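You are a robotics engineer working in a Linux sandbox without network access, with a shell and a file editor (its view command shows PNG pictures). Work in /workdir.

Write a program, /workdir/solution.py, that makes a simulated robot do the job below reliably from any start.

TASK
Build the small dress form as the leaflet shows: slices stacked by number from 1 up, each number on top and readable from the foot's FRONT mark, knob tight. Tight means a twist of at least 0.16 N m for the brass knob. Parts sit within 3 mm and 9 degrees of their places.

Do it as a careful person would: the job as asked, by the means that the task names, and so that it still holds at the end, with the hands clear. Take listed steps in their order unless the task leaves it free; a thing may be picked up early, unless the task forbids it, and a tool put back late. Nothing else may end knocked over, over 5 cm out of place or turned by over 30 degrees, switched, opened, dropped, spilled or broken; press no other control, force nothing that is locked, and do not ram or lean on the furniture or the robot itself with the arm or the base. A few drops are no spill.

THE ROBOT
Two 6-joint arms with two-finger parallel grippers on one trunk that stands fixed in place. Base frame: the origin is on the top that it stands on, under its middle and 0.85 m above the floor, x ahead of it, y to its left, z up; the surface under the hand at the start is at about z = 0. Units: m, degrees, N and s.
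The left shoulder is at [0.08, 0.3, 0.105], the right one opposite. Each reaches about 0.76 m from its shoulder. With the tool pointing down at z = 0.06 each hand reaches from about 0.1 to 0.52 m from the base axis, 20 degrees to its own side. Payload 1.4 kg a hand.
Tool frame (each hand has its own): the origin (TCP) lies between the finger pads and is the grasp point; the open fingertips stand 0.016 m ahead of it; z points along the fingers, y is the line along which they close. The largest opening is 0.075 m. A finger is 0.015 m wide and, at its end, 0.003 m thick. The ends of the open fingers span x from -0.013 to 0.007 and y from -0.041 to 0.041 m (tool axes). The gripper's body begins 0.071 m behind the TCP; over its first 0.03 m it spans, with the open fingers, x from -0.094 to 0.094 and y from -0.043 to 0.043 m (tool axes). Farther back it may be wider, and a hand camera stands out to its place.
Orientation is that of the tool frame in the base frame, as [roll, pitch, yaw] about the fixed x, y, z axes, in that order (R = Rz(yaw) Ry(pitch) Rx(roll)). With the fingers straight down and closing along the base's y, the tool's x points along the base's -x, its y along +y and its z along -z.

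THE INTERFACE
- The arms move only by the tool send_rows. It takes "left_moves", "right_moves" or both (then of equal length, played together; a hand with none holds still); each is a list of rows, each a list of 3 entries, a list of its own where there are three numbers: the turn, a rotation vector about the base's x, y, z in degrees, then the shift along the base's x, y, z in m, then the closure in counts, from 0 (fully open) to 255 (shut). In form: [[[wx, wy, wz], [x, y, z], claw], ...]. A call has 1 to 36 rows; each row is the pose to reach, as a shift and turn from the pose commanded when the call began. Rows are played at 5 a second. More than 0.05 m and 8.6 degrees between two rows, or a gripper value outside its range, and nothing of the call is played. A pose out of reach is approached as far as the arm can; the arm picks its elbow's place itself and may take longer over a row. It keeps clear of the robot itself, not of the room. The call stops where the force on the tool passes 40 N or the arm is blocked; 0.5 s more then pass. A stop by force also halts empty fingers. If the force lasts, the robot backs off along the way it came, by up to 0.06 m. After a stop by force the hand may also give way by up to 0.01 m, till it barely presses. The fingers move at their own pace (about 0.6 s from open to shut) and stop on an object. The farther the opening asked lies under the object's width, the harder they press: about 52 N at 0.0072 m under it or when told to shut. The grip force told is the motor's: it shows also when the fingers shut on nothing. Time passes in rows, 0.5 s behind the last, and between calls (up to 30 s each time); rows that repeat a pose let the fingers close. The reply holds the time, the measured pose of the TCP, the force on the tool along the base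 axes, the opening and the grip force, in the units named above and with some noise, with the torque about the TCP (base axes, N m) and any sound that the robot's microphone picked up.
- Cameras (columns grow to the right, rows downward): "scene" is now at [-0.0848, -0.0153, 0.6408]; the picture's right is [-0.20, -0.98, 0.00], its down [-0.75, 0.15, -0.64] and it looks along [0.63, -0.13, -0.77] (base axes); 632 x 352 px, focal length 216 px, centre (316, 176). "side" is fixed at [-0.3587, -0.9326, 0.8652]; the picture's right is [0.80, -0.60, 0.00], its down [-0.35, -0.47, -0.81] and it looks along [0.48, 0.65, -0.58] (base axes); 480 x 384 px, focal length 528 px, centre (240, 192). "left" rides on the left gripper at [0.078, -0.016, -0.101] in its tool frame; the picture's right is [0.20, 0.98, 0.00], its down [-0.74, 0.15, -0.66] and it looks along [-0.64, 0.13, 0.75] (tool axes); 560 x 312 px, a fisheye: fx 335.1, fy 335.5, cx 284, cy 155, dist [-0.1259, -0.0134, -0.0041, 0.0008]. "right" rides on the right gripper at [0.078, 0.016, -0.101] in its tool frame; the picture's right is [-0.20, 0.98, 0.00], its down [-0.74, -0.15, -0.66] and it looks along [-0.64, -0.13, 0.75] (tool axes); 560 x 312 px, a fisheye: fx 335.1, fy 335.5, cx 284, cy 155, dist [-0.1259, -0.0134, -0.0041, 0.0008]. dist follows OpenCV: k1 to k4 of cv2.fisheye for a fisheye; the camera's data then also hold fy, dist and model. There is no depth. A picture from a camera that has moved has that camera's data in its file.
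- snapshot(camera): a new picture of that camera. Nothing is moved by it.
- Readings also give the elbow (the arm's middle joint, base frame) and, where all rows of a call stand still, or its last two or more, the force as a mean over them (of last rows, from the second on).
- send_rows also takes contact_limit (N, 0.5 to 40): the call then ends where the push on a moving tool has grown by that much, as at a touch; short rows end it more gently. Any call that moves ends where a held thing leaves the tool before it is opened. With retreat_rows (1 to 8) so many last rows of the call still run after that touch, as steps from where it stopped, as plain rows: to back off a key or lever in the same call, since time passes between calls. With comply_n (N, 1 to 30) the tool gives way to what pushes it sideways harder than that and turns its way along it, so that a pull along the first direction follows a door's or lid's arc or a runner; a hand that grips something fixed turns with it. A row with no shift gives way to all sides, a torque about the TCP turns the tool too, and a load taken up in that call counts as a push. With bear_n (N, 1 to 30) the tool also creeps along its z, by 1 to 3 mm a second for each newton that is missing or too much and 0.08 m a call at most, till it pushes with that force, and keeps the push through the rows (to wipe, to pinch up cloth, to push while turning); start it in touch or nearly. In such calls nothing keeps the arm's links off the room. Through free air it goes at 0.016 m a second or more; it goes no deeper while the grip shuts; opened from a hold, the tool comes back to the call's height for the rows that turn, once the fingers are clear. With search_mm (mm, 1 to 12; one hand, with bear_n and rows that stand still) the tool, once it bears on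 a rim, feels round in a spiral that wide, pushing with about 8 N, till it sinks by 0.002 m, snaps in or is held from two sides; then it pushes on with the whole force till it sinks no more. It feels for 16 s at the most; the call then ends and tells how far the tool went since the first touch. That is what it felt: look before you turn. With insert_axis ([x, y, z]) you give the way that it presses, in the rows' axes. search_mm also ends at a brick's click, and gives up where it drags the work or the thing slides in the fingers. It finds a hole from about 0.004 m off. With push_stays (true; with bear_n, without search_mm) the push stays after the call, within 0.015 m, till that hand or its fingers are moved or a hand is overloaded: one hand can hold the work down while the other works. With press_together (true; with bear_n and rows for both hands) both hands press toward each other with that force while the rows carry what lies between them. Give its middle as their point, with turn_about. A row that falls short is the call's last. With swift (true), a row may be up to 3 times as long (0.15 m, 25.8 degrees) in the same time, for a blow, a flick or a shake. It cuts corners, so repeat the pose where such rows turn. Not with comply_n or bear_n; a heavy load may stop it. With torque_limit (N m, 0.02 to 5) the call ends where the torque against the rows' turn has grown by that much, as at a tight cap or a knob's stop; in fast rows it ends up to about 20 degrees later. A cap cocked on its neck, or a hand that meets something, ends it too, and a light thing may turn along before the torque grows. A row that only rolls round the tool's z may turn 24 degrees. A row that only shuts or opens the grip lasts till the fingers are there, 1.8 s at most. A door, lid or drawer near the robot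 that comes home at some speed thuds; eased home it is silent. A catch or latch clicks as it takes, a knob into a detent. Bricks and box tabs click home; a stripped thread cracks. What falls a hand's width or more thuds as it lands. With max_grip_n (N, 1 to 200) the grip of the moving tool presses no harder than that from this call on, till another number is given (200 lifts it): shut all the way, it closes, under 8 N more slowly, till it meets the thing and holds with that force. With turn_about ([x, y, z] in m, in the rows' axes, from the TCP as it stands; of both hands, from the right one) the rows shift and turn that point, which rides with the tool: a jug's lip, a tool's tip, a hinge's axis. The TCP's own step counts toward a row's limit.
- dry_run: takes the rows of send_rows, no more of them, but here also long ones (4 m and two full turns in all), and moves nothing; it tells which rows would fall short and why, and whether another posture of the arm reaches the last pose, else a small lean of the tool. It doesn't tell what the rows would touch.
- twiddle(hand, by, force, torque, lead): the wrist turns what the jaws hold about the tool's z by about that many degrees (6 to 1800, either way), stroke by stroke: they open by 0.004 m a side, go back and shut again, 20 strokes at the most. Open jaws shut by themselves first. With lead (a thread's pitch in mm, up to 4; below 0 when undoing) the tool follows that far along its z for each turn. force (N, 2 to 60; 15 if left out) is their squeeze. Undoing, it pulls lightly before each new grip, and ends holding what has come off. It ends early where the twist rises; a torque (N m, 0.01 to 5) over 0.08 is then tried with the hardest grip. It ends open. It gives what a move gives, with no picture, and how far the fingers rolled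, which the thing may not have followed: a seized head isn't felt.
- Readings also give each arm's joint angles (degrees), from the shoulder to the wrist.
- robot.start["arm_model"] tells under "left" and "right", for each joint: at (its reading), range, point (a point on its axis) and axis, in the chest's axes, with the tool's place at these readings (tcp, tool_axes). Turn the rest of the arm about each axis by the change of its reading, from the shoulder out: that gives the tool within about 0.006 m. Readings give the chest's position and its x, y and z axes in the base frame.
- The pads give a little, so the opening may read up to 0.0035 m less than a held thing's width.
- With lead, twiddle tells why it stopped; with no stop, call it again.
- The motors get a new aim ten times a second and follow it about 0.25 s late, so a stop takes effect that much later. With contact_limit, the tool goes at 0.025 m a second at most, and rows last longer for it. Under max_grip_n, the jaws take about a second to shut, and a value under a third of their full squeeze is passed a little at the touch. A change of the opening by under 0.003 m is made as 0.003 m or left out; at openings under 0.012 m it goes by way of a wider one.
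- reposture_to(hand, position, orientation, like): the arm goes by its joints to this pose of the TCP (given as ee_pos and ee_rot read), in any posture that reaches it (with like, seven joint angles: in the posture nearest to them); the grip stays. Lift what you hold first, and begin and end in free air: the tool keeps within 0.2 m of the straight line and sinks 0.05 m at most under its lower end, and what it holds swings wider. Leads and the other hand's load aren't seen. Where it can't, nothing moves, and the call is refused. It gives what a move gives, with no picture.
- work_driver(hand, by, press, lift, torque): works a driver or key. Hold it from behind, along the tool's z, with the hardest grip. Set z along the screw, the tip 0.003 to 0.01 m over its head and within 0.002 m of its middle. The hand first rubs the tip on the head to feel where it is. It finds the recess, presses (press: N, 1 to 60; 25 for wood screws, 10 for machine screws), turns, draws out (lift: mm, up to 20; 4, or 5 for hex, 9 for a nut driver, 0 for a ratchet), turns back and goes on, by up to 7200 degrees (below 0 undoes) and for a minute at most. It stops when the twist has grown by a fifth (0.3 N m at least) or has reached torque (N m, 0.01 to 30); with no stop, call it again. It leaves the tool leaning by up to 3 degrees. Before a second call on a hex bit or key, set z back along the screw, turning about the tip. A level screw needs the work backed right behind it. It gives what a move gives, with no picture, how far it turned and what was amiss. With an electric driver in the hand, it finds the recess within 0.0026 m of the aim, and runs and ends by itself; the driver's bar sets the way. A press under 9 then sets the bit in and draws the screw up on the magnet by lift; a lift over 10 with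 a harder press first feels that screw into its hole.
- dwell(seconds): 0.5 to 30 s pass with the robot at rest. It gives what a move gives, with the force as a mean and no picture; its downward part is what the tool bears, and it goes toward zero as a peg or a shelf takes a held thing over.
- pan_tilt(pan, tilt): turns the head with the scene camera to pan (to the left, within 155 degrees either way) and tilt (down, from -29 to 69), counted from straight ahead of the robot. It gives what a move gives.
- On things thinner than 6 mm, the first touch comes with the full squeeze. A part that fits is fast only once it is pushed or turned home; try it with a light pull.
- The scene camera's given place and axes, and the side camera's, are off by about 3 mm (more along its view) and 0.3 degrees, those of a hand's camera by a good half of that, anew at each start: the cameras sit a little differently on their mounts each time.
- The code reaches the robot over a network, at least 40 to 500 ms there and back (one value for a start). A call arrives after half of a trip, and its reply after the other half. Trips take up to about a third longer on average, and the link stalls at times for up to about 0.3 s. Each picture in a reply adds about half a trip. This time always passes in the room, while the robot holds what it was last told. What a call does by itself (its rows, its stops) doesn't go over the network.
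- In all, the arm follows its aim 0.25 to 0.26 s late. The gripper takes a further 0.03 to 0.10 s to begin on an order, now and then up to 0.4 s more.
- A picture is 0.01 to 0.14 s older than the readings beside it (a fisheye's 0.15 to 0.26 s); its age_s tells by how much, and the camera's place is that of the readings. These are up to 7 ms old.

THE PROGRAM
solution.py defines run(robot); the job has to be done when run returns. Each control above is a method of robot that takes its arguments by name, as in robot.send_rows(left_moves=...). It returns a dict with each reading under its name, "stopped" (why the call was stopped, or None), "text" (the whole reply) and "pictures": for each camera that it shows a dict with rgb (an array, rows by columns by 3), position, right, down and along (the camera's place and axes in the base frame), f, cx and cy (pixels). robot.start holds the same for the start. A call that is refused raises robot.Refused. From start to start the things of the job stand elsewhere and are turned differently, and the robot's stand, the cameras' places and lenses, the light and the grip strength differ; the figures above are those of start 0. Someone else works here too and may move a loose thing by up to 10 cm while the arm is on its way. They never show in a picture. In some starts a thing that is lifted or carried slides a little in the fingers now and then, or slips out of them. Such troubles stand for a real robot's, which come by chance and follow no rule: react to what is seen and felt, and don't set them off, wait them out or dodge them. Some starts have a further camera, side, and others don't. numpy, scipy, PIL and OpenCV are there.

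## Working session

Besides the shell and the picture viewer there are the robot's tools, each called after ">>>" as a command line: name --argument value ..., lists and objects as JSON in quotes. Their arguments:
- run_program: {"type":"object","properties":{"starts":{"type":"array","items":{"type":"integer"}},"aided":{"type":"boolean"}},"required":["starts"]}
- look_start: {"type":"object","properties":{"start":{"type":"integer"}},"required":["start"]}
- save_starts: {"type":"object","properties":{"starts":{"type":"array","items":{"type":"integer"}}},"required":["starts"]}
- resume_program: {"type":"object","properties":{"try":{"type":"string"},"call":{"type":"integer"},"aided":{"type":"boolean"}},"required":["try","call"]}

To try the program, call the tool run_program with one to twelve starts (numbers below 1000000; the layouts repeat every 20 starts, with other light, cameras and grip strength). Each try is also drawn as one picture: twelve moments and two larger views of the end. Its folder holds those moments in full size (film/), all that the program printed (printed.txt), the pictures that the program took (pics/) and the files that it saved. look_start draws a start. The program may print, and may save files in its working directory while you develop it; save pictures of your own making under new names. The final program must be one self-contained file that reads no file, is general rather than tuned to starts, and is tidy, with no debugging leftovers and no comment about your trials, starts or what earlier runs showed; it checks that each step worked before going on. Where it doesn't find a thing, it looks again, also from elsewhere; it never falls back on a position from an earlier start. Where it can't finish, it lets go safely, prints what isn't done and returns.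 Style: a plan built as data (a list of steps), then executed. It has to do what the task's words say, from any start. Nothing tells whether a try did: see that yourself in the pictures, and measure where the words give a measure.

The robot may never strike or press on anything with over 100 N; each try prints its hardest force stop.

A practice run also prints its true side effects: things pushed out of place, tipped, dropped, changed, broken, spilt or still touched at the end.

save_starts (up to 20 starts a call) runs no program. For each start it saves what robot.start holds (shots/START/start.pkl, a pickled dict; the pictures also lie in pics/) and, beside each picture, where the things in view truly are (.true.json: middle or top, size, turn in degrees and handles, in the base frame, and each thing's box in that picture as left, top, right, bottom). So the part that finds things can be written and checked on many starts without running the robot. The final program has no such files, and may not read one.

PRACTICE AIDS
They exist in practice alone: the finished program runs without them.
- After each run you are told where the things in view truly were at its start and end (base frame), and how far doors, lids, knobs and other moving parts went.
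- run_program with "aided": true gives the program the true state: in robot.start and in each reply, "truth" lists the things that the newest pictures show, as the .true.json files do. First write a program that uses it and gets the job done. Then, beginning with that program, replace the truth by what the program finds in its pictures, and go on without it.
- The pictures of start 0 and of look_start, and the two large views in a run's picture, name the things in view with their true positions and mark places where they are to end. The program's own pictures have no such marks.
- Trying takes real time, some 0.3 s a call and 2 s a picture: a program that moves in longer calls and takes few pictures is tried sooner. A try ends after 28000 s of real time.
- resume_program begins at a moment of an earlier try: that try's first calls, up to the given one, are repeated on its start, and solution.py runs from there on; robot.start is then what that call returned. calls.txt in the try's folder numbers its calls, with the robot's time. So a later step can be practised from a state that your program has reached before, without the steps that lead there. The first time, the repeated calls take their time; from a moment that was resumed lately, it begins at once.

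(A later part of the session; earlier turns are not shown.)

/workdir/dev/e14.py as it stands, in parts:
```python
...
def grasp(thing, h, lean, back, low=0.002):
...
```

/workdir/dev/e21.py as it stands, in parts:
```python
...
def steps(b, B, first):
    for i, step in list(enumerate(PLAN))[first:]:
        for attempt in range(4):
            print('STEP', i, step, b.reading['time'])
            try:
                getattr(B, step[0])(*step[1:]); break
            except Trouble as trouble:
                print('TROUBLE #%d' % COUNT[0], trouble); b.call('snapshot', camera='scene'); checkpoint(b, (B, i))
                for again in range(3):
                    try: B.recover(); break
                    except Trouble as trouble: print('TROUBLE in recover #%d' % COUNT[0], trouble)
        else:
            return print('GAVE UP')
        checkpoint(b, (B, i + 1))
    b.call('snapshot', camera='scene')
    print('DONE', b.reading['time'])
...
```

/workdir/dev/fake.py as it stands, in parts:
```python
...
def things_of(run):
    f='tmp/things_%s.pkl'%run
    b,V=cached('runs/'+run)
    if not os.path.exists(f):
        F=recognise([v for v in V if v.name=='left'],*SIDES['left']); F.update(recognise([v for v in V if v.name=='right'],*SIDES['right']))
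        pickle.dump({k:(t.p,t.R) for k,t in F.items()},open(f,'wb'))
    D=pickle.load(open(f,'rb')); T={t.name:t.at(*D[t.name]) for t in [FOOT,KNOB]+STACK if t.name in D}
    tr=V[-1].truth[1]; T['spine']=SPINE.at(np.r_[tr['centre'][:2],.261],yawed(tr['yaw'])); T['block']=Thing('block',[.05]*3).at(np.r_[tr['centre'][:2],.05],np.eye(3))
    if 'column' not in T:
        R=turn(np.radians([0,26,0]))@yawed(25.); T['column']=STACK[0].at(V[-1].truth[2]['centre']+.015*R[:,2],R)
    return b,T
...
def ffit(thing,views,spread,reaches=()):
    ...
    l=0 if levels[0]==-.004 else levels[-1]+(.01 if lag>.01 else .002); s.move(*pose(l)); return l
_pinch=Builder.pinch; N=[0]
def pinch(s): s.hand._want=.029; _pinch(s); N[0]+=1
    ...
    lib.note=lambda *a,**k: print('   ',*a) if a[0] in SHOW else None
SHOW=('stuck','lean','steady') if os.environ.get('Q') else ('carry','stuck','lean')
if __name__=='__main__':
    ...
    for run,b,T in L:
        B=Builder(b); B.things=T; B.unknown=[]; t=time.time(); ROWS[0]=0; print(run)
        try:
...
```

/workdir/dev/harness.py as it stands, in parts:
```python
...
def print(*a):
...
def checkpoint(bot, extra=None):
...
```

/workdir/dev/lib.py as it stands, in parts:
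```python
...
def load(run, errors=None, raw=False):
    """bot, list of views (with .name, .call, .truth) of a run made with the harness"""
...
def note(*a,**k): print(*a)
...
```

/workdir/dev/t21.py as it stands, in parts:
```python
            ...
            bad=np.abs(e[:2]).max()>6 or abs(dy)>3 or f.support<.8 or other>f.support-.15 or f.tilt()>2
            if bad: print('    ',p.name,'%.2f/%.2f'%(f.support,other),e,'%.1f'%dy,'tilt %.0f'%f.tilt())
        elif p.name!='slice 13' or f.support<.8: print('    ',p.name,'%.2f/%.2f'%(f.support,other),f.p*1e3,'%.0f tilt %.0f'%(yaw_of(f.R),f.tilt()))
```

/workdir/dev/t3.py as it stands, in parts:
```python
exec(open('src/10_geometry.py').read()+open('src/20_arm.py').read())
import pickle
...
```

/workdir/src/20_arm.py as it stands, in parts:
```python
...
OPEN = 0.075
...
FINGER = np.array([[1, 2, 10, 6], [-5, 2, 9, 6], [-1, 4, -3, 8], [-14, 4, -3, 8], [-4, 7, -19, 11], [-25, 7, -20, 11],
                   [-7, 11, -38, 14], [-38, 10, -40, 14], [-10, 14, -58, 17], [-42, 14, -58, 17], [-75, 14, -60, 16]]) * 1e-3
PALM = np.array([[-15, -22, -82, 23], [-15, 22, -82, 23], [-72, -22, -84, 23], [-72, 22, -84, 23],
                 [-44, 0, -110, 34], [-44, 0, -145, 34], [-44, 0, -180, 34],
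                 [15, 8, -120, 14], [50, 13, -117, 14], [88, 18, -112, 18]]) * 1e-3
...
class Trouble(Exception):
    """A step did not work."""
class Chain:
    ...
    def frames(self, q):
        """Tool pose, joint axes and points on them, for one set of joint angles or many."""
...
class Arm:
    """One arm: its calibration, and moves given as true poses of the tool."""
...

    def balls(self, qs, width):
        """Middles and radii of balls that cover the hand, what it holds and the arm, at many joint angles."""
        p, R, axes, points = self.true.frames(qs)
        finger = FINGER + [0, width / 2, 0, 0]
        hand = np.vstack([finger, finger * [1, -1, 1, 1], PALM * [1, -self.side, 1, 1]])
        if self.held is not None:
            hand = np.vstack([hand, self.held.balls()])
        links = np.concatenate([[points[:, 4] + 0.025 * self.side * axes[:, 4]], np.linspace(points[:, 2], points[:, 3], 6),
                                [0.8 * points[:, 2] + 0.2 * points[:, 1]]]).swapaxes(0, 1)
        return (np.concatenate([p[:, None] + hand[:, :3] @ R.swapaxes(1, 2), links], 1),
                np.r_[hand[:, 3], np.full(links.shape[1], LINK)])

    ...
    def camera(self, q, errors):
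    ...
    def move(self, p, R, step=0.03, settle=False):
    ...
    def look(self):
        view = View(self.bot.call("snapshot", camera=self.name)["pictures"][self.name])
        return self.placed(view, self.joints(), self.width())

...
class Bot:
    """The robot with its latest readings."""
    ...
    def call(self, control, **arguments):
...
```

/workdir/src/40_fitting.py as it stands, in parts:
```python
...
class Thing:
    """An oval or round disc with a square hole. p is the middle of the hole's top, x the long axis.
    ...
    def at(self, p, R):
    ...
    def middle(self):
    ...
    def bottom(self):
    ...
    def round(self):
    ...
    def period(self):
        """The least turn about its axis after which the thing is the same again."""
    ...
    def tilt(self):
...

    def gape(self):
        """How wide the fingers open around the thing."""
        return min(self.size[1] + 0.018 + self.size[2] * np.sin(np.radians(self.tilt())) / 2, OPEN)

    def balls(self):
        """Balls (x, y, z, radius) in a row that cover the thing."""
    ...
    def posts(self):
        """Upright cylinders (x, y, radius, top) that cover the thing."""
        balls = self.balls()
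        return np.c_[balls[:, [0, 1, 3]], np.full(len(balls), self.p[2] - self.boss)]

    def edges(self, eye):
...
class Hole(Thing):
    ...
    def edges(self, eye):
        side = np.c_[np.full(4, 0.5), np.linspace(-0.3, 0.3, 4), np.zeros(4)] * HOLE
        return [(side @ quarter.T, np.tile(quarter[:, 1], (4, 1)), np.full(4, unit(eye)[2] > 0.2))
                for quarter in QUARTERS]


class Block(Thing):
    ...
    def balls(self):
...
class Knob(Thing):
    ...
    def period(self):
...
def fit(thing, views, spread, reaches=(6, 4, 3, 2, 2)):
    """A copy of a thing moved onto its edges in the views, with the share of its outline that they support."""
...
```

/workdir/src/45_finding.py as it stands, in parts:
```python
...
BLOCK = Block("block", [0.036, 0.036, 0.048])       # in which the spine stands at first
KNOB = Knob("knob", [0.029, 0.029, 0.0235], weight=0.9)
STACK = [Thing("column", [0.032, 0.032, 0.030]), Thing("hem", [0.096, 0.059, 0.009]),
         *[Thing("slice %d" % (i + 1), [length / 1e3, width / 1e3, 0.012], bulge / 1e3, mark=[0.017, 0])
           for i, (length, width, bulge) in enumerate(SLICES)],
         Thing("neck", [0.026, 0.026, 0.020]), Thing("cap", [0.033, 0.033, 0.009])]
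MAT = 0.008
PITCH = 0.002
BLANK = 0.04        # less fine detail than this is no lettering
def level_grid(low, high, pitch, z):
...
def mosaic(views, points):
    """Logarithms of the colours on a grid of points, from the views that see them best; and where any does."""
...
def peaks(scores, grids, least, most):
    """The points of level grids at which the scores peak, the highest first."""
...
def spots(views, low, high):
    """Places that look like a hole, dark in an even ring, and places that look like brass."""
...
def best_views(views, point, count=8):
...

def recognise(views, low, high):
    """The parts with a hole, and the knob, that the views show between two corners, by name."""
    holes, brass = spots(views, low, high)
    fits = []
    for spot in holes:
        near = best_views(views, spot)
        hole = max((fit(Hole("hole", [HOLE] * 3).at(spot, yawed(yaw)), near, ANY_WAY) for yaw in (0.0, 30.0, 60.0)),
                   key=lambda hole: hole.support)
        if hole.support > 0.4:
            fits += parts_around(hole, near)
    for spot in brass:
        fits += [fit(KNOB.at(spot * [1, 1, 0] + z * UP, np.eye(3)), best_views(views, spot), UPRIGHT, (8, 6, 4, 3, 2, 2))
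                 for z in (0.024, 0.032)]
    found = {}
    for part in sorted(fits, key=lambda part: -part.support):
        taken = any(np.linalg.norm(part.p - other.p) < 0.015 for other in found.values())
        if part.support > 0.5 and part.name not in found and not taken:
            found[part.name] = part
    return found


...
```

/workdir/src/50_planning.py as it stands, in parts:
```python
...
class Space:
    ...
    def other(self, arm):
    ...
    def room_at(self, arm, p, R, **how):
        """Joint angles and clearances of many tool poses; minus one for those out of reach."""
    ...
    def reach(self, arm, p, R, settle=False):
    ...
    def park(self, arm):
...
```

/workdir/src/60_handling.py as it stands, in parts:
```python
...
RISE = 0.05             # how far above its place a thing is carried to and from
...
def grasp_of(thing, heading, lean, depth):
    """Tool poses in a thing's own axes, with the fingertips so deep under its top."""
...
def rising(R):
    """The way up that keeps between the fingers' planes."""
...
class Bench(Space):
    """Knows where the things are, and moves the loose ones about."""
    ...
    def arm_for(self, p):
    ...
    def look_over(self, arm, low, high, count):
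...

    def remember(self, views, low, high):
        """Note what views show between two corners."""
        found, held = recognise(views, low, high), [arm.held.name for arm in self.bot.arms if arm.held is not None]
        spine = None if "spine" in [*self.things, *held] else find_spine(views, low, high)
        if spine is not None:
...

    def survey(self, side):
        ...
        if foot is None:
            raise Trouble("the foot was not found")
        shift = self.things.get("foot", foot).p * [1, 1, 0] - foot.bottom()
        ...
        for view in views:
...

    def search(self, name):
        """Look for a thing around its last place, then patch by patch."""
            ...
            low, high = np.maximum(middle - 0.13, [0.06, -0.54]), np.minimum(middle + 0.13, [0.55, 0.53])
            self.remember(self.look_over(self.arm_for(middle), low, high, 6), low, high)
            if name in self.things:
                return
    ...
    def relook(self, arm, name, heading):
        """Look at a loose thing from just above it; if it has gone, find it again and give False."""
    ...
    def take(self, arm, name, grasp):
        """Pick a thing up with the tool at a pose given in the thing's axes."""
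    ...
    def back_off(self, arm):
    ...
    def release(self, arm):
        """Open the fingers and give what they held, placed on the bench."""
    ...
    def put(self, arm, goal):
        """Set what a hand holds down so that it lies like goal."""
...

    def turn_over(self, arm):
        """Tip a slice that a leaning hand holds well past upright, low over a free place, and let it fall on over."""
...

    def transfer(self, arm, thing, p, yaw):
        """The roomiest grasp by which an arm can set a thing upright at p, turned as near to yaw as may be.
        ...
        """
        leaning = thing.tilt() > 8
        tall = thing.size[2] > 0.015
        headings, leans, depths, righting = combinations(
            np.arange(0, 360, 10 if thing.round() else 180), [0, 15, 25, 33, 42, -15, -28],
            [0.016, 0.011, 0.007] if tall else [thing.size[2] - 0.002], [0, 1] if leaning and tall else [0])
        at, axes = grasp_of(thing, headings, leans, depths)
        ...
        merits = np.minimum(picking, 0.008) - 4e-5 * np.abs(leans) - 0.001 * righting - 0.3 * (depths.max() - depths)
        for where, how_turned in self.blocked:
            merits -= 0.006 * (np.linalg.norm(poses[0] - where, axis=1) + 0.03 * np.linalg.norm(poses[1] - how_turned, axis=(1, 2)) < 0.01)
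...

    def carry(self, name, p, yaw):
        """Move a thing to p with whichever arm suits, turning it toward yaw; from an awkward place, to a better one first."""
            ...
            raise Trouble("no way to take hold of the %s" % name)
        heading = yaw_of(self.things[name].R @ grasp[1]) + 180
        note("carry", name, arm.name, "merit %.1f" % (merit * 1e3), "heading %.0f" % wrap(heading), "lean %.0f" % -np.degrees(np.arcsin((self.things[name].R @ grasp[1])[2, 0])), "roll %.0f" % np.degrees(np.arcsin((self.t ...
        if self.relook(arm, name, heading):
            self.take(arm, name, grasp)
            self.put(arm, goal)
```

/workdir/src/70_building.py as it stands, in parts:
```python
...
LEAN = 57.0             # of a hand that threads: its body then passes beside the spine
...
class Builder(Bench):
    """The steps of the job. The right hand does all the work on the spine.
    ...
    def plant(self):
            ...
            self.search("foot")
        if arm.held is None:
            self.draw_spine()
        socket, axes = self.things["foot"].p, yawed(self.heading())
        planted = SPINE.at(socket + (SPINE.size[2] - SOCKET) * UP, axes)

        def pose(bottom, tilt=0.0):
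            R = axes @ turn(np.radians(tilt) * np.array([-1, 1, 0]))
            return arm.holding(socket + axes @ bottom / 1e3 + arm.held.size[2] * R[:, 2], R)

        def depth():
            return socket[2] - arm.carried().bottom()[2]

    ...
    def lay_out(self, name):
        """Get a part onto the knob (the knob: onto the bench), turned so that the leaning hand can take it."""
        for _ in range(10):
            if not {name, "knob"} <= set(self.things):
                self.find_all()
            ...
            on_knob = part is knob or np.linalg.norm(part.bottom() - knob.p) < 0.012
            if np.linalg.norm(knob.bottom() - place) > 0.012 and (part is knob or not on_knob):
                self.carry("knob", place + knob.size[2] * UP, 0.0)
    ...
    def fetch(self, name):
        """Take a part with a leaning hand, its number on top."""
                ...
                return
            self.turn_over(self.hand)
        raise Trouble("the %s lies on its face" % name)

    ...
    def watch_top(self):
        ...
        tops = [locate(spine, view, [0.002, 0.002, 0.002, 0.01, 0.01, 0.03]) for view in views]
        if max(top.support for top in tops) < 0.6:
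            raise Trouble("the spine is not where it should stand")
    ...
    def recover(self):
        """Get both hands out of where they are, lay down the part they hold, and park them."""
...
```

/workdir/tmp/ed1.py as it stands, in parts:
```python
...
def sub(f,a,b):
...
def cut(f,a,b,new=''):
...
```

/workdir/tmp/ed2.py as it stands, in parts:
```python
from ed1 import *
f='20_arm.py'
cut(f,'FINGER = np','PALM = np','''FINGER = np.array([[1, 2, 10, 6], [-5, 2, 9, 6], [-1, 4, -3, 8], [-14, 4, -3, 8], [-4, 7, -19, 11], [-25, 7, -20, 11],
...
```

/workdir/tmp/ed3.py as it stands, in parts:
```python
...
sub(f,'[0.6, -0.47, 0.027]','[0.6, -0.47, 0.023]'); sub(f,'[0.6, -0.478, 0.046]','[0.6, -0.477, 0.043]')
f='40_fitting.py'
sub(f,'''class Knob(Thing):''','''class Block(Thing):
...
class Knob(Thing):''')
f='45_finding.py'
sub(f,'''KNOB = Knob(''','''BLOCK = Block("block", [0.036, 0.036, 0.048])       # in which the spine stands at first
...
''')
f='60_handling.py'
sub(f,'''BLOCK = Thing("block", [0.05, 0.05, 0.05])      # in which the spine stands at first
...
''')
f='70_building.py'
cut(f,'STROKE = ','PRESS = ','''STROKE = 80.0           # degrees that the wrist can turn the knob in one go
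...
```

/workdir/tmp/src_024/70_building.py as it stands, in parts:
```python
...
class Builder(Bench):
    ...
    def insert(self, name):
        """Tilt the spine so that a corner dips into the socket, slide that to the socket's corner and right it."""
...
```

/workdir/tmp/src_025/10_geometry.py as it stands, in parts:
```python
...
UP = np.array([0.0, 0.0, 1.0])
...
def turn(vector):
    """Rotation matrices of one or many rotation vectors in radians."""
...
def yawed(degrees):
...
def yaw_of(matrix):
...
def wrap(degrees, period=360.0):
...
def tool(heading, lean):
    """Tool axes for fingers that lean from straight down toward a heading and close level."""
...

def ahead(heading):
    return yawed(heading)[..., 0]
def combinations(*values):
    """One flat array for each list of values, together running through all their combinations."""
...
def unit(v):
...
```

```bash
cd /workdir; cat dev/ed1.py | head -20; cat dev/prep.py | head -30; cat > tmp/ed4.py <<'EOF'
import sys; sys.path.insert(0,'dev')
from ed1 import sub, cut
sub('70_building.py', "if max(top.support for top in tops) < 0.6:", "if max(top.support for top in tops) < 0.45:")
cut('60_handling.py', '    def turn_over(self, arm):', '    def transfer(', '''    def shed(self, arm, lean, height):
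        """Let go of what a hand holds at a lean, low over a free place."""
        x, y, heading = combinations(np.arange(0.18, 0.42, 0.03), np.arange(-0.36, 0.2, 0.03), np.arange(0, 360, 15))
        p, R = np.c_[x, y, 0 * x + height], tool(heading, lean + 0 * x)
        landing = p * [1, 1, 0] + 0.025 * ahead(heading)
        room = np.minimum(self.gaps(landing + MAT * UP) - arm.held.size[0] / 2, 0.04)
        options = np.flatnonzero(room > min(room.max() - 0.01, 0.015))
        gaps = np.min([self.room_at(arm, p[options] + rise * UP, R[options], width=OPEN, floor=-1)[1] for rise in (0, RISE)], 0)
        best = options[np.argmax(np.minimum(gaps, 0.03) + 0.3 * room[options])]
        note("shed", p[best], heading[best], room[best], gaps.max())
        self.reach(arm, p[best] + RISE * UP, R[best])
        arm.way_out = arm.pose()
        arm.move(p[best], R[best], step=0.01)
        self.lost[self.release(arm).name] = landing[best]
        self.back_off(arm)

''')
sub('70_building.py', '''            self.turn_over(self.hand)
''', '''            self.shed(self.hand, LEAN - 120, 0.07)      # tipped well past upright, it falls on over
''')
sub('70_building.py', '''            if arm.held is None:
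                self.park(arm)


PLAN = [("survey", "right"), ("survey", "left"), ("plant",), ("find_all",), *[("stack", part.name) for part in STACK],
        ("set_knob",), ("screw",), ("recover",)]''', '''            if arm.held is None:
                self.park(arm)

    def give_up(self):
        """Lay down whatever is still in a hand, the spine on its side."""
        for arm in self.bot.arms:
            if arm.held is not None:
                up = arm.held.R[:, 2]
                lean = np.degrees(np.arctan2(-up[0], -up[2]))
                self.shed(arm, lean - 90 * (arm.held.name == "spine"), 0.035)
        self.recover()''')
open('src/80_plan.py','w').write('''

# ---------------------------------------------------------------- the plan

PLAN = [("survey", "right"), ("survey", "left"), ("plant",), ("find_all",), *[("stack", part.name) for part in STACK],
        ("set_knob",), ("screw",), ("recover",)]
ATTEMPTS = 5


def works(builder, step):
    """Try a step once; gives whether it worked, and prints why if it did not."""
    try:
        getattr(builder, step[0])(*step[1:])
    except (Trouble, builder.bot.robot.Refused) as trouble:
        print("%s: %s" % (" ".join(step), trouble))
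        return False
    return True


def run(robot):
    builder = Builder(Bot(robot))
    for done, step in enumerate(PLAN):
        for _ in range(ATTEMPTS):
            if works(builder, step):
                break
            any(works(builder, ("recover",)) for _ in range(3))
        else:
            works(builder, ("give_up",))
            print("Not done:", ", ".join(map(" ".join, PLAN[done:])))
            return
    print("The dress form is built and its knob is tight.")
''')
EOF
python tmp/ed4.py; tail -c 300 src/70_building.py | cat -A | tail -5
```

```text
import re
def sub(f,a,b):
    s=open('src/'+f).read(); assert s.count(a)==1,(f,a,s.count(a)); open('src/'+f,'w').write(s.replace(a,b))
def cut(f,a,b,new=''):
    s=open('src/'+f).read(); i=s.index(a); j=s.index(b,i); open('src/'+f,'w').write(s[:i]+new+s[j:])
# calibrated views of the survey runs, cached
from lib import *
def cached(run):
    b,V=load(run,raw=True); f='tmp/cal_%s.pkl'%os.path.basename(run)
    if not os.path.exists(f):
        for a in (b.left,b.right): calibrate(a,[v for v in V if v.name==a.name])
        pickle.dump(([b.left.errors,b.right.errors],[(v.p,v.R) for v in V]),open(f,'wb'))
    E,P=pickle.load(open(f,'rb')); b.left.correct(E[0]); b.right.correct(E[1])
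    for v,(p,R) in zip(V,P): v.p,v.R=p,R
    return b,V
def ortho(V,lo,hi,z,res=.001):
    X,Y=np.meshgrid(np.arange(hi[0],lo[0],-res),np.arange(hi[1],lo[1],-res),indexing='ij'); P=np.dstack([X,Y,X*0+z])
    S=[];W=[]
    for v in V:
        S.append(v.sample(v.project(P))); d=v.p-P; W.append(v.sees(P)*unit(d)[...,2]**8/(d**2).sum(2))
    S=np.array(S);W=np.array(W); return ((S*W[...,None]).sum(0)/(W.sum(0)[...,None]+1e-9)).astype(np.uint8)
if __name__=='__main__':
    ims=[]
    for n in (13,10,16,7):
        b,V=cached('runs/008_start%d'%n); ims.append(ortho(V,(.12,-.52),(.5,.5),.021,.0012))
    save(grid(ims,1))
            if arm.held is not None:$
                up = arm.held.R[:, 2]$
                lean = np.degrees(np.arctan2(-up[0], -up[2]))$
                self.shed(arm, lean - 90 * (arm.held.name == "spine"), 0.035)$
        self.recover()$
```

```bash
cd /workdir; python - <<'EOF'
s=open('dev/fake.py').read()
s=s.replace("T['block']=Thing('block',[.05]*3).at(np.r_[tr['centre'][:2],.05],np.eye(3))","T['block']=BLOCK.at(np.r_[tr['centre'][:2],.048],yawed(tr['yaw']))")
i=s.index("_pinch=Builder.pinch"); j=s.index("SHOW=")
s=s[:i]+'''N=[0]
_res=Builder.resists
def resists(s,*a): s.hand._want=.029; N[0]+=1; return _res(s,*a)
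_follow=Arm.follow
def follow(s,aims,settle=False,**k):
    if k and N[0]>=28: _follow(s,aims[:5]); s.bot.reading['stopped']='torque'; raise Trouble('x')
    _follow(s,aims,settle)
FLIP=set(os.environ.get('FLIP','').split(','))
def lettering(t,v):
    return 0. if t.name in FLIP else .1
_shed=Bench.shed
def shed(s,arm,lean,h):
    t=arm.held; t0=time.time(); _shed(s,arm,lean,h); FLIP.discard(t.name); print('   shed took',time.time()-t0)
    if t.name!='spine': s.things[t.name]=lib.PARTS[t.name].at(s.lost[t.name]+.02*UP,yawed(33.))
def patch():
    Arm.send=send; Arm.grip=grip; Arm.joints=lambda s:s.aim; Arm.width=lambda s:getattr(s,'_w',.075); Bench.grip=bgrip; Builder.resists=resists; Arm.follow=follow; Bench.shed=shed
    lib.fit=ffit; lib.locate=lambda t,v,s,*a,**k:ffit(t,v,s); Arm.lower=flower; Arm.look=lambda s:(lambda v:(setattr(v,'p',s.camera(s.aim,s.errors)[0]),v)[1])(copy.copy(s.eye)); lib.readable=lambda t,v:t; lib.lettering=lettering
    lib.note=lambda *a,**k: print('   ',*a) if a[0] in SHOW and (a[0]!='carry' or not os.environ.get('Q') or float(a[3].split()[1])<2) else None
'''+s[j:]
s=s.replace("SHOW=('stuck','lean','steady') if os.environ.get('Q') else ('carry','stuck','lean')","SHOW=('carry','stuck','steady','shed')")
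s=s.replace("ROWS[0]=0; print(run)","ROWS[0]=0; N[0]=0; print(run); FLIP.update(os.environ.get('FLIP','').split(','))")
open('dev/fake.py','w').write(s)
EOF
ls runs | grep -E '^017' | tr '\n' ' '; (Q=1 FLIP="slice 5" timeout 550 python dev/fake.py 017_start{104,107,109} > tmp/f1.txt 2>&1 &) ; Q=1 timeout 550 python dev/fake.py 017_start{111,116,118,103} > tmp/f2.txt 2>&1; cat tmp/f1.txt tmp/f2.txt | cut -c1-200
```

```text
017_start102 017_start103 017_start104 017_start107 017_start109 017_start111 017_start116 017_start118 017_start104
    shed [0.3  0.09 0.07] 165.0 0.015991092247502968 0.013242733809147755
   shed took 2.6117048263549805
    carry neck right merit -3.2 heading -107 lean 33 roll 0 to yaw -164
    steady [-0.74  2.68  5.29  6.74  5.29  3.68  0.3 ]
  cpu 71.69805550575256 sim 2368.4
017_start107
    carry column right merit -1.1 heading -66 lean 31 roll -1 to yaw -162
    carry slice 2 right merit -4.8 heading -90 lean 33 roll 0 to yaw 48
    shed [ 0.39 -0.09  0.07] 270.0 0.04 0.020042648631507003
   shed took 1.5106000900268555
    carry slice 5 right merit -0.4 heading 33 lean -0 roll 0 to yaw -27
    steady [-0.74  2.68  5.29  6.74  5.29  3.68  0.3 ]
  cpu 73.7817554473877 sim 2479.6
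017_start109
    carry slice 2 right merit -4.7 heading -87 lean 32 roll -0 to yaw 135
    carry slice 2 left merit -1.0 heading -45 lean 15 roll 0 to yaw -150
    shed [ 0.39 -0.27  0.07] 240.0 0.02343193666606285 0.01393530076881698
   shed took 0.8694243431091309
    carry slice 5 right merit 0.2 heading 33 lean -0 roll 0 to yaw -45
    carry slice 13 left merit -1.0 heading 1 lean 15 roll 0 to yaw -150
    steady [-0.69  2.74  5.32  6.76  5.31  3.68  0.31]
  cpu 64.52009129524231 sim 2544.2
017_start111
    carry neck right merit -1.9 heading -112 lean 34 roll 1 to yaw -164
    steady [-0.61  2.81  5.37  6.79  5.33  3.68  0.3 ]
  cpu 52.92474603652954 sim 2270.2
017_start116
    carry column right merit 0.7 heading -118 lean 33 roll 0 to yaw -164
    carry slice 2 right merit -5.3 heading -90 lean 33 roll -0 to yaw 61
    carry slice 2 left merit -1.0 heading -119 lean 15 roll 0 to yaw -149
    carry slice 5 right merit -9.5 heading 0 lean -28 roll 0 to yaw -29
    carry slice 5 right merit 0.2 heading -29 lean -0 roll 0 to yaw -44
    carry slice 12 left merit 0.2 heading -20 lean -15 roll 1 to yaw -119
    carry neck right merit -4.5 heading 62 lean 26 roll 3 to yaw 106
    steady [-0.74  2.68  5.29  6.74  5.29  3.68  0.3 ]
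  cpu 67.05223369598389 sim 2498.8
017_start118
    carry slice 10 left merit -1.0 heading 2 lean 15 roll -0 to yaw -148
    steady [-0.74  2.68  5.29  6.74  5.29  3.68  0.3 ]
  cpu 63.7842698097229 sim 2315.6
017_start103
    carry slice 2 right merit -5.3 heading -90 lean 33 roll 0 to yaw 61
    carry slice 2 left merit 0.8 heading 61 lean -15 roll 0 to yaw -104
    carry slice 9 right merit 0.2 heading 0 lean -0 roll 0 to yaw -44
    steady [-0.74  2.68  5.29  6.74  5.29  3.68  0.3 ]
  cpu 56.5272696018219 sim 2437.4
```

```bash
cd /workdir; cat > tmp/ed5.py <<'EOF'
import sys; sys.path.insert(0,'dev')
from ed1 import sub, cut
sub('40_fitting.py', '''    def gape(self):
''', '''    def tall(self):
        return self.size[2] > 0.015

    def fallen(self):
        return self.tilt() > 50

    def gape(self):
''')
sub('40_fitting.py', '''        balls = self.balls()
        return np.c_[balls[:, [0, 1, 3]], np.full(len(balls), self.p[2] - self.boss)]
''', '''        balls, tilt = self.balls(), np.radians(self.tilt())
        return np.c_[balls[:, [0, 1, 3]], balls[:, 2] + balls[:, 3] * np.sin(tilt) + self.size[2] / 2 * np.cos(tilt)]
''')
sub('40_fitting.py', '''np.full(4, unit(eye)[2] > 0.2))
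''', '''np.full(4, unit(eye)[2] > 0.2 and not self.fallen()))
''')
sub('45_finding.py', '''def recognise(views, low, high):
    """The parts with a hole, and the knob, that the views show between two corners, by name."""
    holes, brass = spots(views, low, high)
    fits = []
''', '''def on_its_side(part, views, low, high):
    """Fits of a tall round part, lying, to the patches between two corners that stand out."""
    grid = level_grid(low, high, PITCH, MAT / 2 + part.size[0] / 2)
    colour, seen = mosaic(views, grid)
    standing_out = np.linalg.norm(cv2.GaussianBlur(colour, None, 3) - cv2.GaussianBlur(colour, None, 8), axis=2)
    fits = []
    for spot in peaks([seen * standing_out], [grid], 0.05, 16):
        near = best_views(views, spot, 5)
        for R in yawed(np.arange(0, 360, 30.0)) @ turn([0, np.pi / 2, 0]):
            fits.append(fit(part.at(spot + R[:, 2] * part.size[2] / 2, R), near, [0.01, 0.01, 0.004, 0.02, 0.02, 0.3], (10, 7, 5, 3, 2, 2)))
    note("lying", [("%.2f" % f.support, f.middle() * 1e3) for f in sorted(fits, key=lambda f: -f.support)[:4]])
    return [guess for guess in fits if guess.support > 0.65]


def recognise(views, low, high, dropped=None):
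    """The parts with a hole, and the knob, that the views show between two corners, by name."""
    holes, brass = spots(views, low, high)
    fits = on_its_side(dropped, views, low, high) if dropped is not None else []
''')
sub('60_handling.py', '''    def remember(self, views, low, high):
        """Note what views show between two corners."""
        found, held = recognise(views, low, high), [''', '''    def remember(self, views, low, high, dropped=None):
        """Note what views show between two corners."""
        found, held = recognise(views, low, high, dropped), [''')
sub('60_handling.py', '''            self.remember(self.look_over(self.arm_for(middle), low, high, 6), low, high)
''', '''            self.remember(self.look_over(self.arm_for(middle), low, high, 6), low, high, ROLLERS.get(name))
''')
sub('45_finding.py', '''MAT = 0.008
''', '''ROLLERS = {part.name: part for part in STACK + [KNOB] if part.tall()}     # these can fall on their sides
MAT = 0.008
''')
sub('60_handling.py', '''        leaning = thing.tilt() > 8
        tall = thing.size[2] > 0.015
''', '''        leaning, tall = thing.tilt() > 8, thing.tall()
''')
sub('60_handling.py', '''[0, 15, 25, 33, 42, -15, -28],
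''', '''[45, 55, 62] if thing.fallen() else [0, 15, 25, 33, 42, -15, -28],
''')
sub('60_handling.py', '''            self.take(arm, name, grasp)
            self.put(arm, goal)''', '''            self.take(arm, name, grasp)
            self.put(arm, goal)
            if thing.fallen():
                self.search(name)''')
EOF
python tmp/ed5.py
cat > dev/e27.py <<'EOF'
_note = note
def note(*a, **k):
    _note(*a, **k)
def do(b, B, f, *a, tries=3):
    for attempt in range(tries):
        print('STEP', getattr(f, '__name__', f), a, b.reading['time'])
        try:
            f(*a); return True
        except Trouble as trouble:
            print('TROUBLE #%d' % COUNT[0], trouble); b.call('snapshot', camera='scene'); checkpoint(b, (B, 0))
            for again in range(3):
                try: B.recover(); break
                except Trouble as trouble: print('TROUBLE in recover #%d' % COUNT[0], trouble)
    print('GAVE UP'); return False
def tell(name):
    for t in TRUTH['now'] or []:
        if name.split()[0] in t['name'] and (' ' not in name or name.split()[1] in t['name'].split()): print('   truth', t['name'], t['centre'], t['yaw'], t['tilt'])
@guarded
def run(robot):
    b = Bot(robot); B = Builder(b)
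    for step in PLAN[:4]:
        if not do(b, B, getattr(B, step[0]), *step[1:]): return
    checkpoint(b, (B, 4))
    def clear(name):
        t = B.things[name]; P = level_grid([.2, -.34], [.4, -.08], .02, MAT).reshape(-1, 3)
        B.carry(name, P[np.argmax(B.gaps(P, [name]))] + t.size[2] * UP, 0.)
    hard = []
    for part in STACK:
        t = B.things[part.name]; m = B.transfer(B.arm_for(t.p), t, np.array([.16, .03, .0235 + t.size[2]]), 0.)[0]
        if m < -.002 or t.tilt() > 8: hard.append((m, part.name))
    print('hard', hard)
    for _, name in sorted(hard)[:2]:
        if do(b, B, B.lay_out, name): do(b, B, clear, name)
    k = int(abs(B.things['foot'].p[0]) * 1e6) % 13 + 1; name = 'slice %d' % k
    def topple(name, lean, height):
        B.fetch(name); B.shed(B.hand, lean, height); b.call('snapshot', camera='scene'); checkpoint(b, (B, 0))
    def refetch(name):
        B.fetch(name); b.call('snapshot', camera='scene'); tell(name); B.put(B.hand, B.hand.origin)
    if do(b, B, topple, name, LEAN - 120, .07) and do(b, B, refetch, name, tries=2): do(b, B, clear, name)
    else: return
    _search = Bench.search
    def short(self, name):
        if name in self.things: self.lost[name] = self.things.pop(name).p
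        for shift in ([0, 0], [.03, -.03]):
            m = self.lost[name][:2] + shift
            low, high = np.maximum(m - 0.13, [0.06, -0.54]), np.minimum(m + 0.13, [0.55, 0.53])
            self.remember(self.look_over(self.arm_for(m), low, high, 6), low, high, ROLLERS.get(name)); checkpoint(b, (B, 0))
            if name in self.things: return note('searched', name, self.things[name].middle() * 1e3, 'tilt %.0f' % self.things[name].tilt(), thing=self.things[name])
        raise Trouble('not found')
    Bench.search = short
    Builder.find_all = lambda self: [self.search(n) for n in (CURRENT[0], 'knob') if n not in self.things]
    CURRENT = [None]
    for name in (['column', 'neck'][k % 2], 'knob'):
        CURRENT[0] = name
        if do(b, B, topple, name, (52. if name == 'knob' else LEAN) - 90, .04, tries=1) and do(b, B, B.lay_out, name, tries=1) and name != 'knob': do(b, B, clear, name)
    B.recover(); b.call('snapshot', camera='scene'); print('DONE', b.reading['time'])
EOF
python - <<'EOF'
s=open('dev/build.sh').read()
print(s)
EOF
dev/build.sh "" "" e27
cat > dev/y1.py <<'EOF'
# dry run: lying parts
import fake; from fake import *
b,T=things_of('017_start104'); patch(); lib.Bench.search=lambda s,n:None
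for yaw in (0,50,100,170,230,300):
  for name in ('column','knob'):
    B=Builder(b); B.things=dict(T); B.unknown=[]; B.things.pop('spine')
    for n in list(B.things):
        if n.startswith('slice') and B.things[n].p[1]<0: B.things.pop(n)
    B.find_all=lambda:None
    t=T[name]; R=yawed(float(yaw))@turn([0,np.pi/2,0]); B.things[name]=t.at(np.array([.3,-.2,.008+t.size[0]/2])+R[:,2]*t.size[2]/2,R)
    try: B.lay_out(name)
    except Trouble as e: print(yaw,name,e)
EOF
timeout 500 python dev/y1.py 2>&1 | cut -c1-160 | tail -40
```

```text
#!/bin/sh
# build.sh [run call]
cd /workdir
{ cat src/*.py dev/harness.py; if [ -n "$1" ]; then echo "RESUME = ('$1', $2)"; else echo "RESUME = None"; fi; cat dev/${3:-e17}.py; } > solution.py
python -m pyflakes solution.py 2>/dev/null; python -c "import ast;ast.parse(open('solution.py').read())"

    carry knob right merit 8.0 heading 50 lean 0 roll -0 to yaw 0
    carry column right merit -1.6 heading 52 lean 20 roll 34 to yaw 16
    carry knob right merit 4.2 heading 58 lean 25 roll 34 to yaw 0
    carry knob right merit 8.0 heading 50 lean 0 roll -0 to yaw 0
    carry column right merit 4.8 heading -8 lean 25 roll -34 to yaw -164
    carry knob right merit 4.4 heading -6 lean 35 roll -33 to yaw 150
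    carry knob right merit 8.0 heading 50 lean 0 roll -0 to yaw 0
    carry column right merit 5.2 heading 41 lean -5 roll -34 to yaw 106
    carry knob right merit 5.2 heading 36 lean 17 roll -34 to yaw 135
    carry knob right merit 8.0 heading 50 lean 0 roll -0 to yaw 0
    carry column right merit 5.8 heading -177 lean -33 roll 20 to yaw 106
    carry knob right merit 5.2 heading 106 lean 17 roll -34 to yaw 135
    carry knob right merit 8.0 heading 50 lean 0 roll -0 to yaw 0
    carry column right merit 5.2 heading -71 lean -5 roll 34 to yaw 16
    carry knob right merit 5.2 heading -66 lean 27 roll 33 to yaw 0
    carry knob right merit 8.0 heading 50 lean 0 roll -0 to yaw 0
    carry column right merit 5.2 heading 3 lean 6 roll 34 to yaw 16
    carry knob right merit 5.2 heading 2 lean 37 roll 33 to yaw 0
```

```bash
cd /workdir; cat > tmp/ed6.py <<'EOF'
import sys; sys.path.insert(0,'dev')
from ed1 import sub, cut
sub('60_handling.py', "[0, 1] if leaning and tall else [0])", "[0, 1] if leaning and tall and not thing.fallen() else [0])")
sub('60_handling.py', "        for where, how_turned in self.blocked:", "        merits -= 0.002 * np.abs(poses[1][:, 2, 1])\n        for where, how_turned in self.blocked:")
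EOF
python tmp/ed6.py; timeout 500 python dev/y1.py 2>&1 | cut -c1-160 | grep -v "lean 0 roll -0" | tail -12; dev/build.sh "" "" e27; rm -rf tmp/src_027; cp -r src tmp/src_027
python - <<'EOF'
import sys; sys.path.insert(0,'dev')
from lib import *
import time
b,V=load('runs/025_start126'); V=[v for v in V if v.name=='right'][:6]; t=time.time()
print(len(on_its_side(KNOB,V,[.17,-.35],[.43,-.09])), time.time()-t)
EOF
```

```text
    carry column left merit -19.5 heading -22 lean -18 roll -50 to yaw -74
    carry knob left merit -21.4 heading -22 lean -18 roll -50 to yaw -90
    carry column left merit -1.5 heading 40 lean -44 roll -10 to yaw -74
    carry knob left merit -0.2 heading 50 lean -45 roll 0 to yaw -150
    carry column right merit -0.5 heading 100 lean -35 roll 0 to yaw 106
    carry knob right merit -2.4 heading 100 lean -35 roll 0 to yaw 75
    carry column right merit 5.1 heading -177 lean -33 roll 20 to yaw 106
    carry knob right merit 3.6 heading -177 lean -33 roll 20 to yaw 45
230 column no way to take hold of the column
230 knob no way to take hold of the knob
    carry column right merit 0.7 heading -60 lean -35 roll 0 to yaw 106
    carry knob right merit -1.2 heading -60 lean -35 roll 0 to yaw 75
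lying [('0.54', array([ 397.66, -357.35,   24.84])), ('0.49', array([ 429.78, -286.58,   14.01])), ('0.48', array([ 443.6 , -294.35,   17.57])), ('0.48', array([ 396.42, -348.08,   18.44]))]
0 2.628880739212036
```

```bash
cd /workdir; cat > tmp/ed7.py <<'EOF'
import sys; sys.path.insert(0,'dev')
from ed1 import sub, cut
sub('20_arm.py', '''    def balls(self, qs, width):
        """Middles and radii of balls that cover the hand, what it holds and the arm, at many joint angles."""
        p, R, axes, points = self.true.frames(qs)
        finger = FINGER + [0, width / 2, 0, 0]
        hand = np.vstack([finger, finger * [1, -1, 1, 1], PALM * [1, -self.side, 1, 1]])
        if self.held is not None:
            hand = np.vstack([hand, self.held.balls()])
''', '''    def hand_balls(self, width):
        """Balls that cover the hand and what it holds, in tool axes."""
        finger = FINGER + [0, width / 2, 0, 0]
        hand = np.vstack([finger, finger * [1, -1, 1, 1], PALM * [1, -self.side, 1, 1]])
        return hand if self.held is None else np.vstack([hand, self.held.balls()])

    def balls(self, qs, width):
        """Middles and radii of balls that cover the hand, what it holds and the arm, at many joint angles."""
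        (p, R, axes, points), hand = self.true.frames(qs), self.hand_balls(width)
''')
cut('60_handling.py', '    def shed(self, arm, lean, height):', '        room = np.minimum(self.gaps(landing', '''    def shed(self, arm, lean):
        """Let go of what a hand holds at a lean, as low as it can over a free place."""
        hand = arm.hand_balls(OPEN)
        height = MAT + 0.004 - np.min(hand[:, :3] @ tool(0.0, lean)[2] - hand[:, 3])
        x, y, heading = combinations(np.arange(0.18, 0.42, 0.03), np.arange(-0.2, 0.37, 0.03) * arm.side, np.arange(0, 360, 15))
        p, R = np.c_[x, y, 0 * x + height], tool(heading, lean + 0 * x)
        landing = p * [1, 1, 0] + (0.025 * ahead(heading) if lean < 0 else 0)
''')
cut('60_handling.py', '    def transfer(self, arm, thing, p, yaw):', '    def carry(', '''    def room_over(self, arm, thing, p, R, floor):
        """The least gaps around a hand that comes down to tool poses for a thing, and above a floor."""
        return np.min([self.room_at(arm, p + rise * rising(R), R, floor=z, width=thing.gape(), but=[thing.name])[1]
                       for rise, z in [(0, -1), (RISE / 2, -1), (RISE, -1), (0, floor - 0.008)]], 0)

    def grasps(self, arm, thing):
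        """The roomiest grasps of a thing, best first: their merits, and their tool poses in its axes before and
        after the fingers shut. These differ where level fingers right a tall thing that leans."""
        leaning = thing.tilt() > 8
        headings, leans, depths, righting = combinations(
            np.arange(0, 360, 10 if thing.round() else 180),
            [62, 75, 88, -75, -88] if thing.fallen() else [0, 15, 25, 33, 42, -15, -28],
            [0.016, 0.011, 0.007] if thing.tall() else [thing.size[2] - 0.002],
            [0, 1] if leaning and thing.tall() and not thing.fallen() else [0])
        at, axes = grasp_of(thing, headings, leans, depths)
        roll = turn(-(righting * (ahead(headings + 90) @ thing.R[2]))[:, None] * ahead(headings))
        middle = -thing.size[2] / 2 * UP
        picks, turns = middle + np.einsum("nij,nj->ni", roll, at - middle), roll @ axes
        p, R = thing.p + picks @ thing.R.T, thing.R @ turns
        merits = np.minimum(self.room_over(arm, thing, p, R, 0.002 if leaning else thing.bottom()[2]), 0.008)
        merits -= 4e-5 * np.abs(leans) + 0.001 * righting + 0.3 * (depths.max() - depths) + 0.002 * np.abs(R[:, 2, 1])
        for where, turned in self.blocked:
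            merits -= 0.006 * (np.linalg.norm(p - where, axis=1) + 0.03 * np.linalg.norm(R - turned, axis=(1, 2)) < 0.01)
        best = np.argsort(-merits)[:24]
        return merits[best], (picks[best], turns[best]), (at[best], axes[best])

    def transfer(self, arm, thing, p, yaw):
        """The roomiest way for an arm to set a thing upright at p, turned as near to yaw as may be: its merit,
        the grasp and the thing as it would then lie."""
        merits, (picks, turns), (at, axes) = self.grasps(arm, thing)
        options = []
        for miss in np.arange(0, 360, 15.0):
            R, off = yawed(yaw + miss), abs(wrap(miss, thing.period()))
            putting = self.room_over(arm, thing, p + at @ R.T, R @ axes, p[2] - thing.size[2])
            total = merits + np.minimum(putting - 0.005, 0) - 0.006 * (off > 0) - 4e-5 * off
            options.append((total.max(), (picks[np.argmax(total)], turns[np.argmax(total)]), thing.at(p, R)))
        return max(options, key=lambda option: option[0])

    def stand_up(self, name):
        """Take a fallen part from above, tilt it toward upright and let it drop onto its end."""
        thing = self.things[name]
        arm = self.arm_for(thing.p)
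        self.park(self.other(arm))
        merits, (picks, turns), _ = self.grasps(arm, thing)
        note("stand up", name, merits[0], lean_of(turns[0][2]))
        if merits[0] < -0.03:
            raise Trouble("no way to take hold of the %s" % name)
        if self.relook(arm, name, heading_of(thing.R @ turns[0])):
            self.take(arm, name, (picks[0], turns[0]))
            self.shed(arm, np.sign(lean_of(turns[0][2])) * 62.0)

''')
sub('60_handling.py', '''            self.put(arm, goal)
            if thing.fallen():
                self.search(name)''', '''            self.put(arm, goal)''')
sub('60_handling.py', "heading = yaw_of(self.things[name].R @ grasp[1]) + 180", "heading = heading_of(thing.R @ grasp[1])")
sub('10_geometry.py', '''def ahead(heading):''', '''def heading_of(R):
    """The heading of tool axes."""
    return yaw_of(R) + 180


def lean_of(up):
    """The lean at which a direction, given in tool axes, points up."""
    return np.degrees(np.arctan2(-up[0], -up[2]))


def ahead(heading):''')
sub('70_building.py', "self.shed(self.hand, LEAN - 120, 0.07)", "self.shed(self.hand, LEAN - 120)")
sub('70_building.py', '''                up = arm.held.R[:, 2]
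                lean = np.degrees(np.arctan2(-up[0], -up[2]))
                self.shed(arm, lean - 90 * (arm.held.name == "spine"), 0.035)
''', '''                self.shed(arm, lean_of(arm.held.R[:, 2]) - 90 * (arm.held.name == "spine"))
''')
sub('70_building.py', '''            if np.linalg.norm(knob.bottom() - place) > 0.012 and''', '''            if knob.fallen() or part.fallen():
                self.stand_up("knob" if knob.fallen() else name)
            elif np.linalg.norm(knob.bottom() - place) > 0.012 and''')
sub('70_building.py', "        for _ in range(10):\n            if not {name", "        for _ in range(12):\n            if not {name")
EOF
python tmp/ed7.py
sed -i 's/def shed(s,arm,lean,h):/def shed(s,arm,lean):/; s/_shed(s,arm,lean,h)/_shed(s,arm,lean)/; s/SHOW=(/SHOW=("stand up",/' dev/fake.py
sed -i 's/def topple(name, lean, height)/def topple(name, lean)/; s/B.shed(B.hand, lean, height)/B.shed(B.hand, lean)/; s/LEAN - 120, .07)/LEAN - 120)/; s/ - 90, .04, tries=1/ - 90, tries=1/' dev/e27.py
timeout 500 python dev/y1.py 2>&1 | cut -c1-160 | grep -v "carry\|took" | tail -32; dev/build.sh "" "" e27
```

```text
    stand up column 0.005 75.0
    shed [0.18 0.08 0.06] 75.0 0.04 0.050228833312334645
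    stand up knob 0.005 75.0
    shed [0.18 0.08 0.06] 75.0 0.04 0.050228833312334645
    stand up column 0.005 75.0
    shed [0.18 0.08 0.06] 75.0 0.04 0.050228833312334645
    stand up knob 0.005 75.0
    shed [0.18 0.08 0.06] 75.0 0.04 0.050228833312334645
    stand up column 0.005520000000000001 62.0
    shed [0.18 0.08 0.06] 75.0 0.04 0.050228833312334645
    stand up knob 0.005520000000000001 62.0
    shed [0.18 0.08 0.06] 75.0 0.04 0.050228833312334645
    stand up column 0.004999999999999999 -75.0
    shed [ 0.33 -0.25  0.07] 135.0 0.04 0.02934305567626319
    stand up knob 0.004999999999999999 -75.0
    shed [ 0.33 -0.25  0.07] 135.0 0.04 0.02934305567626319
    stand up column 0.004999999999999999 -75.0
    shed [ 0.33 -0.25  0.07] 135.0 0.04 0.02934305567626319
    stand up knob 0.004999999999999999 -75.0
    shed [ 0.33 -0.25  0.07] 135.0 0.04 0.02934305567626319
    stand up column 0.005520000000000001 62.0
    shed [0.18 0.08 0.06] 75.0 0.04 0.050228833312334645
    stand up knob 0.005520000000000001 62.0
    shed [0.18 0.08 0.06] 75.0 0.04 0.050228833312334645
```

```bash
cd /workdir; sed -i 's/np.sign(lean_of(turns\[0\]\[2\])) \* 62.0/np.sign(lean_of(turns[0][2])) * 58.0/' src/60_handling.py; dev/build.sh "" "" e27; rm -rf tmp/src_027; cp -r src tmp/src_027
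```

```text
(no output)
```

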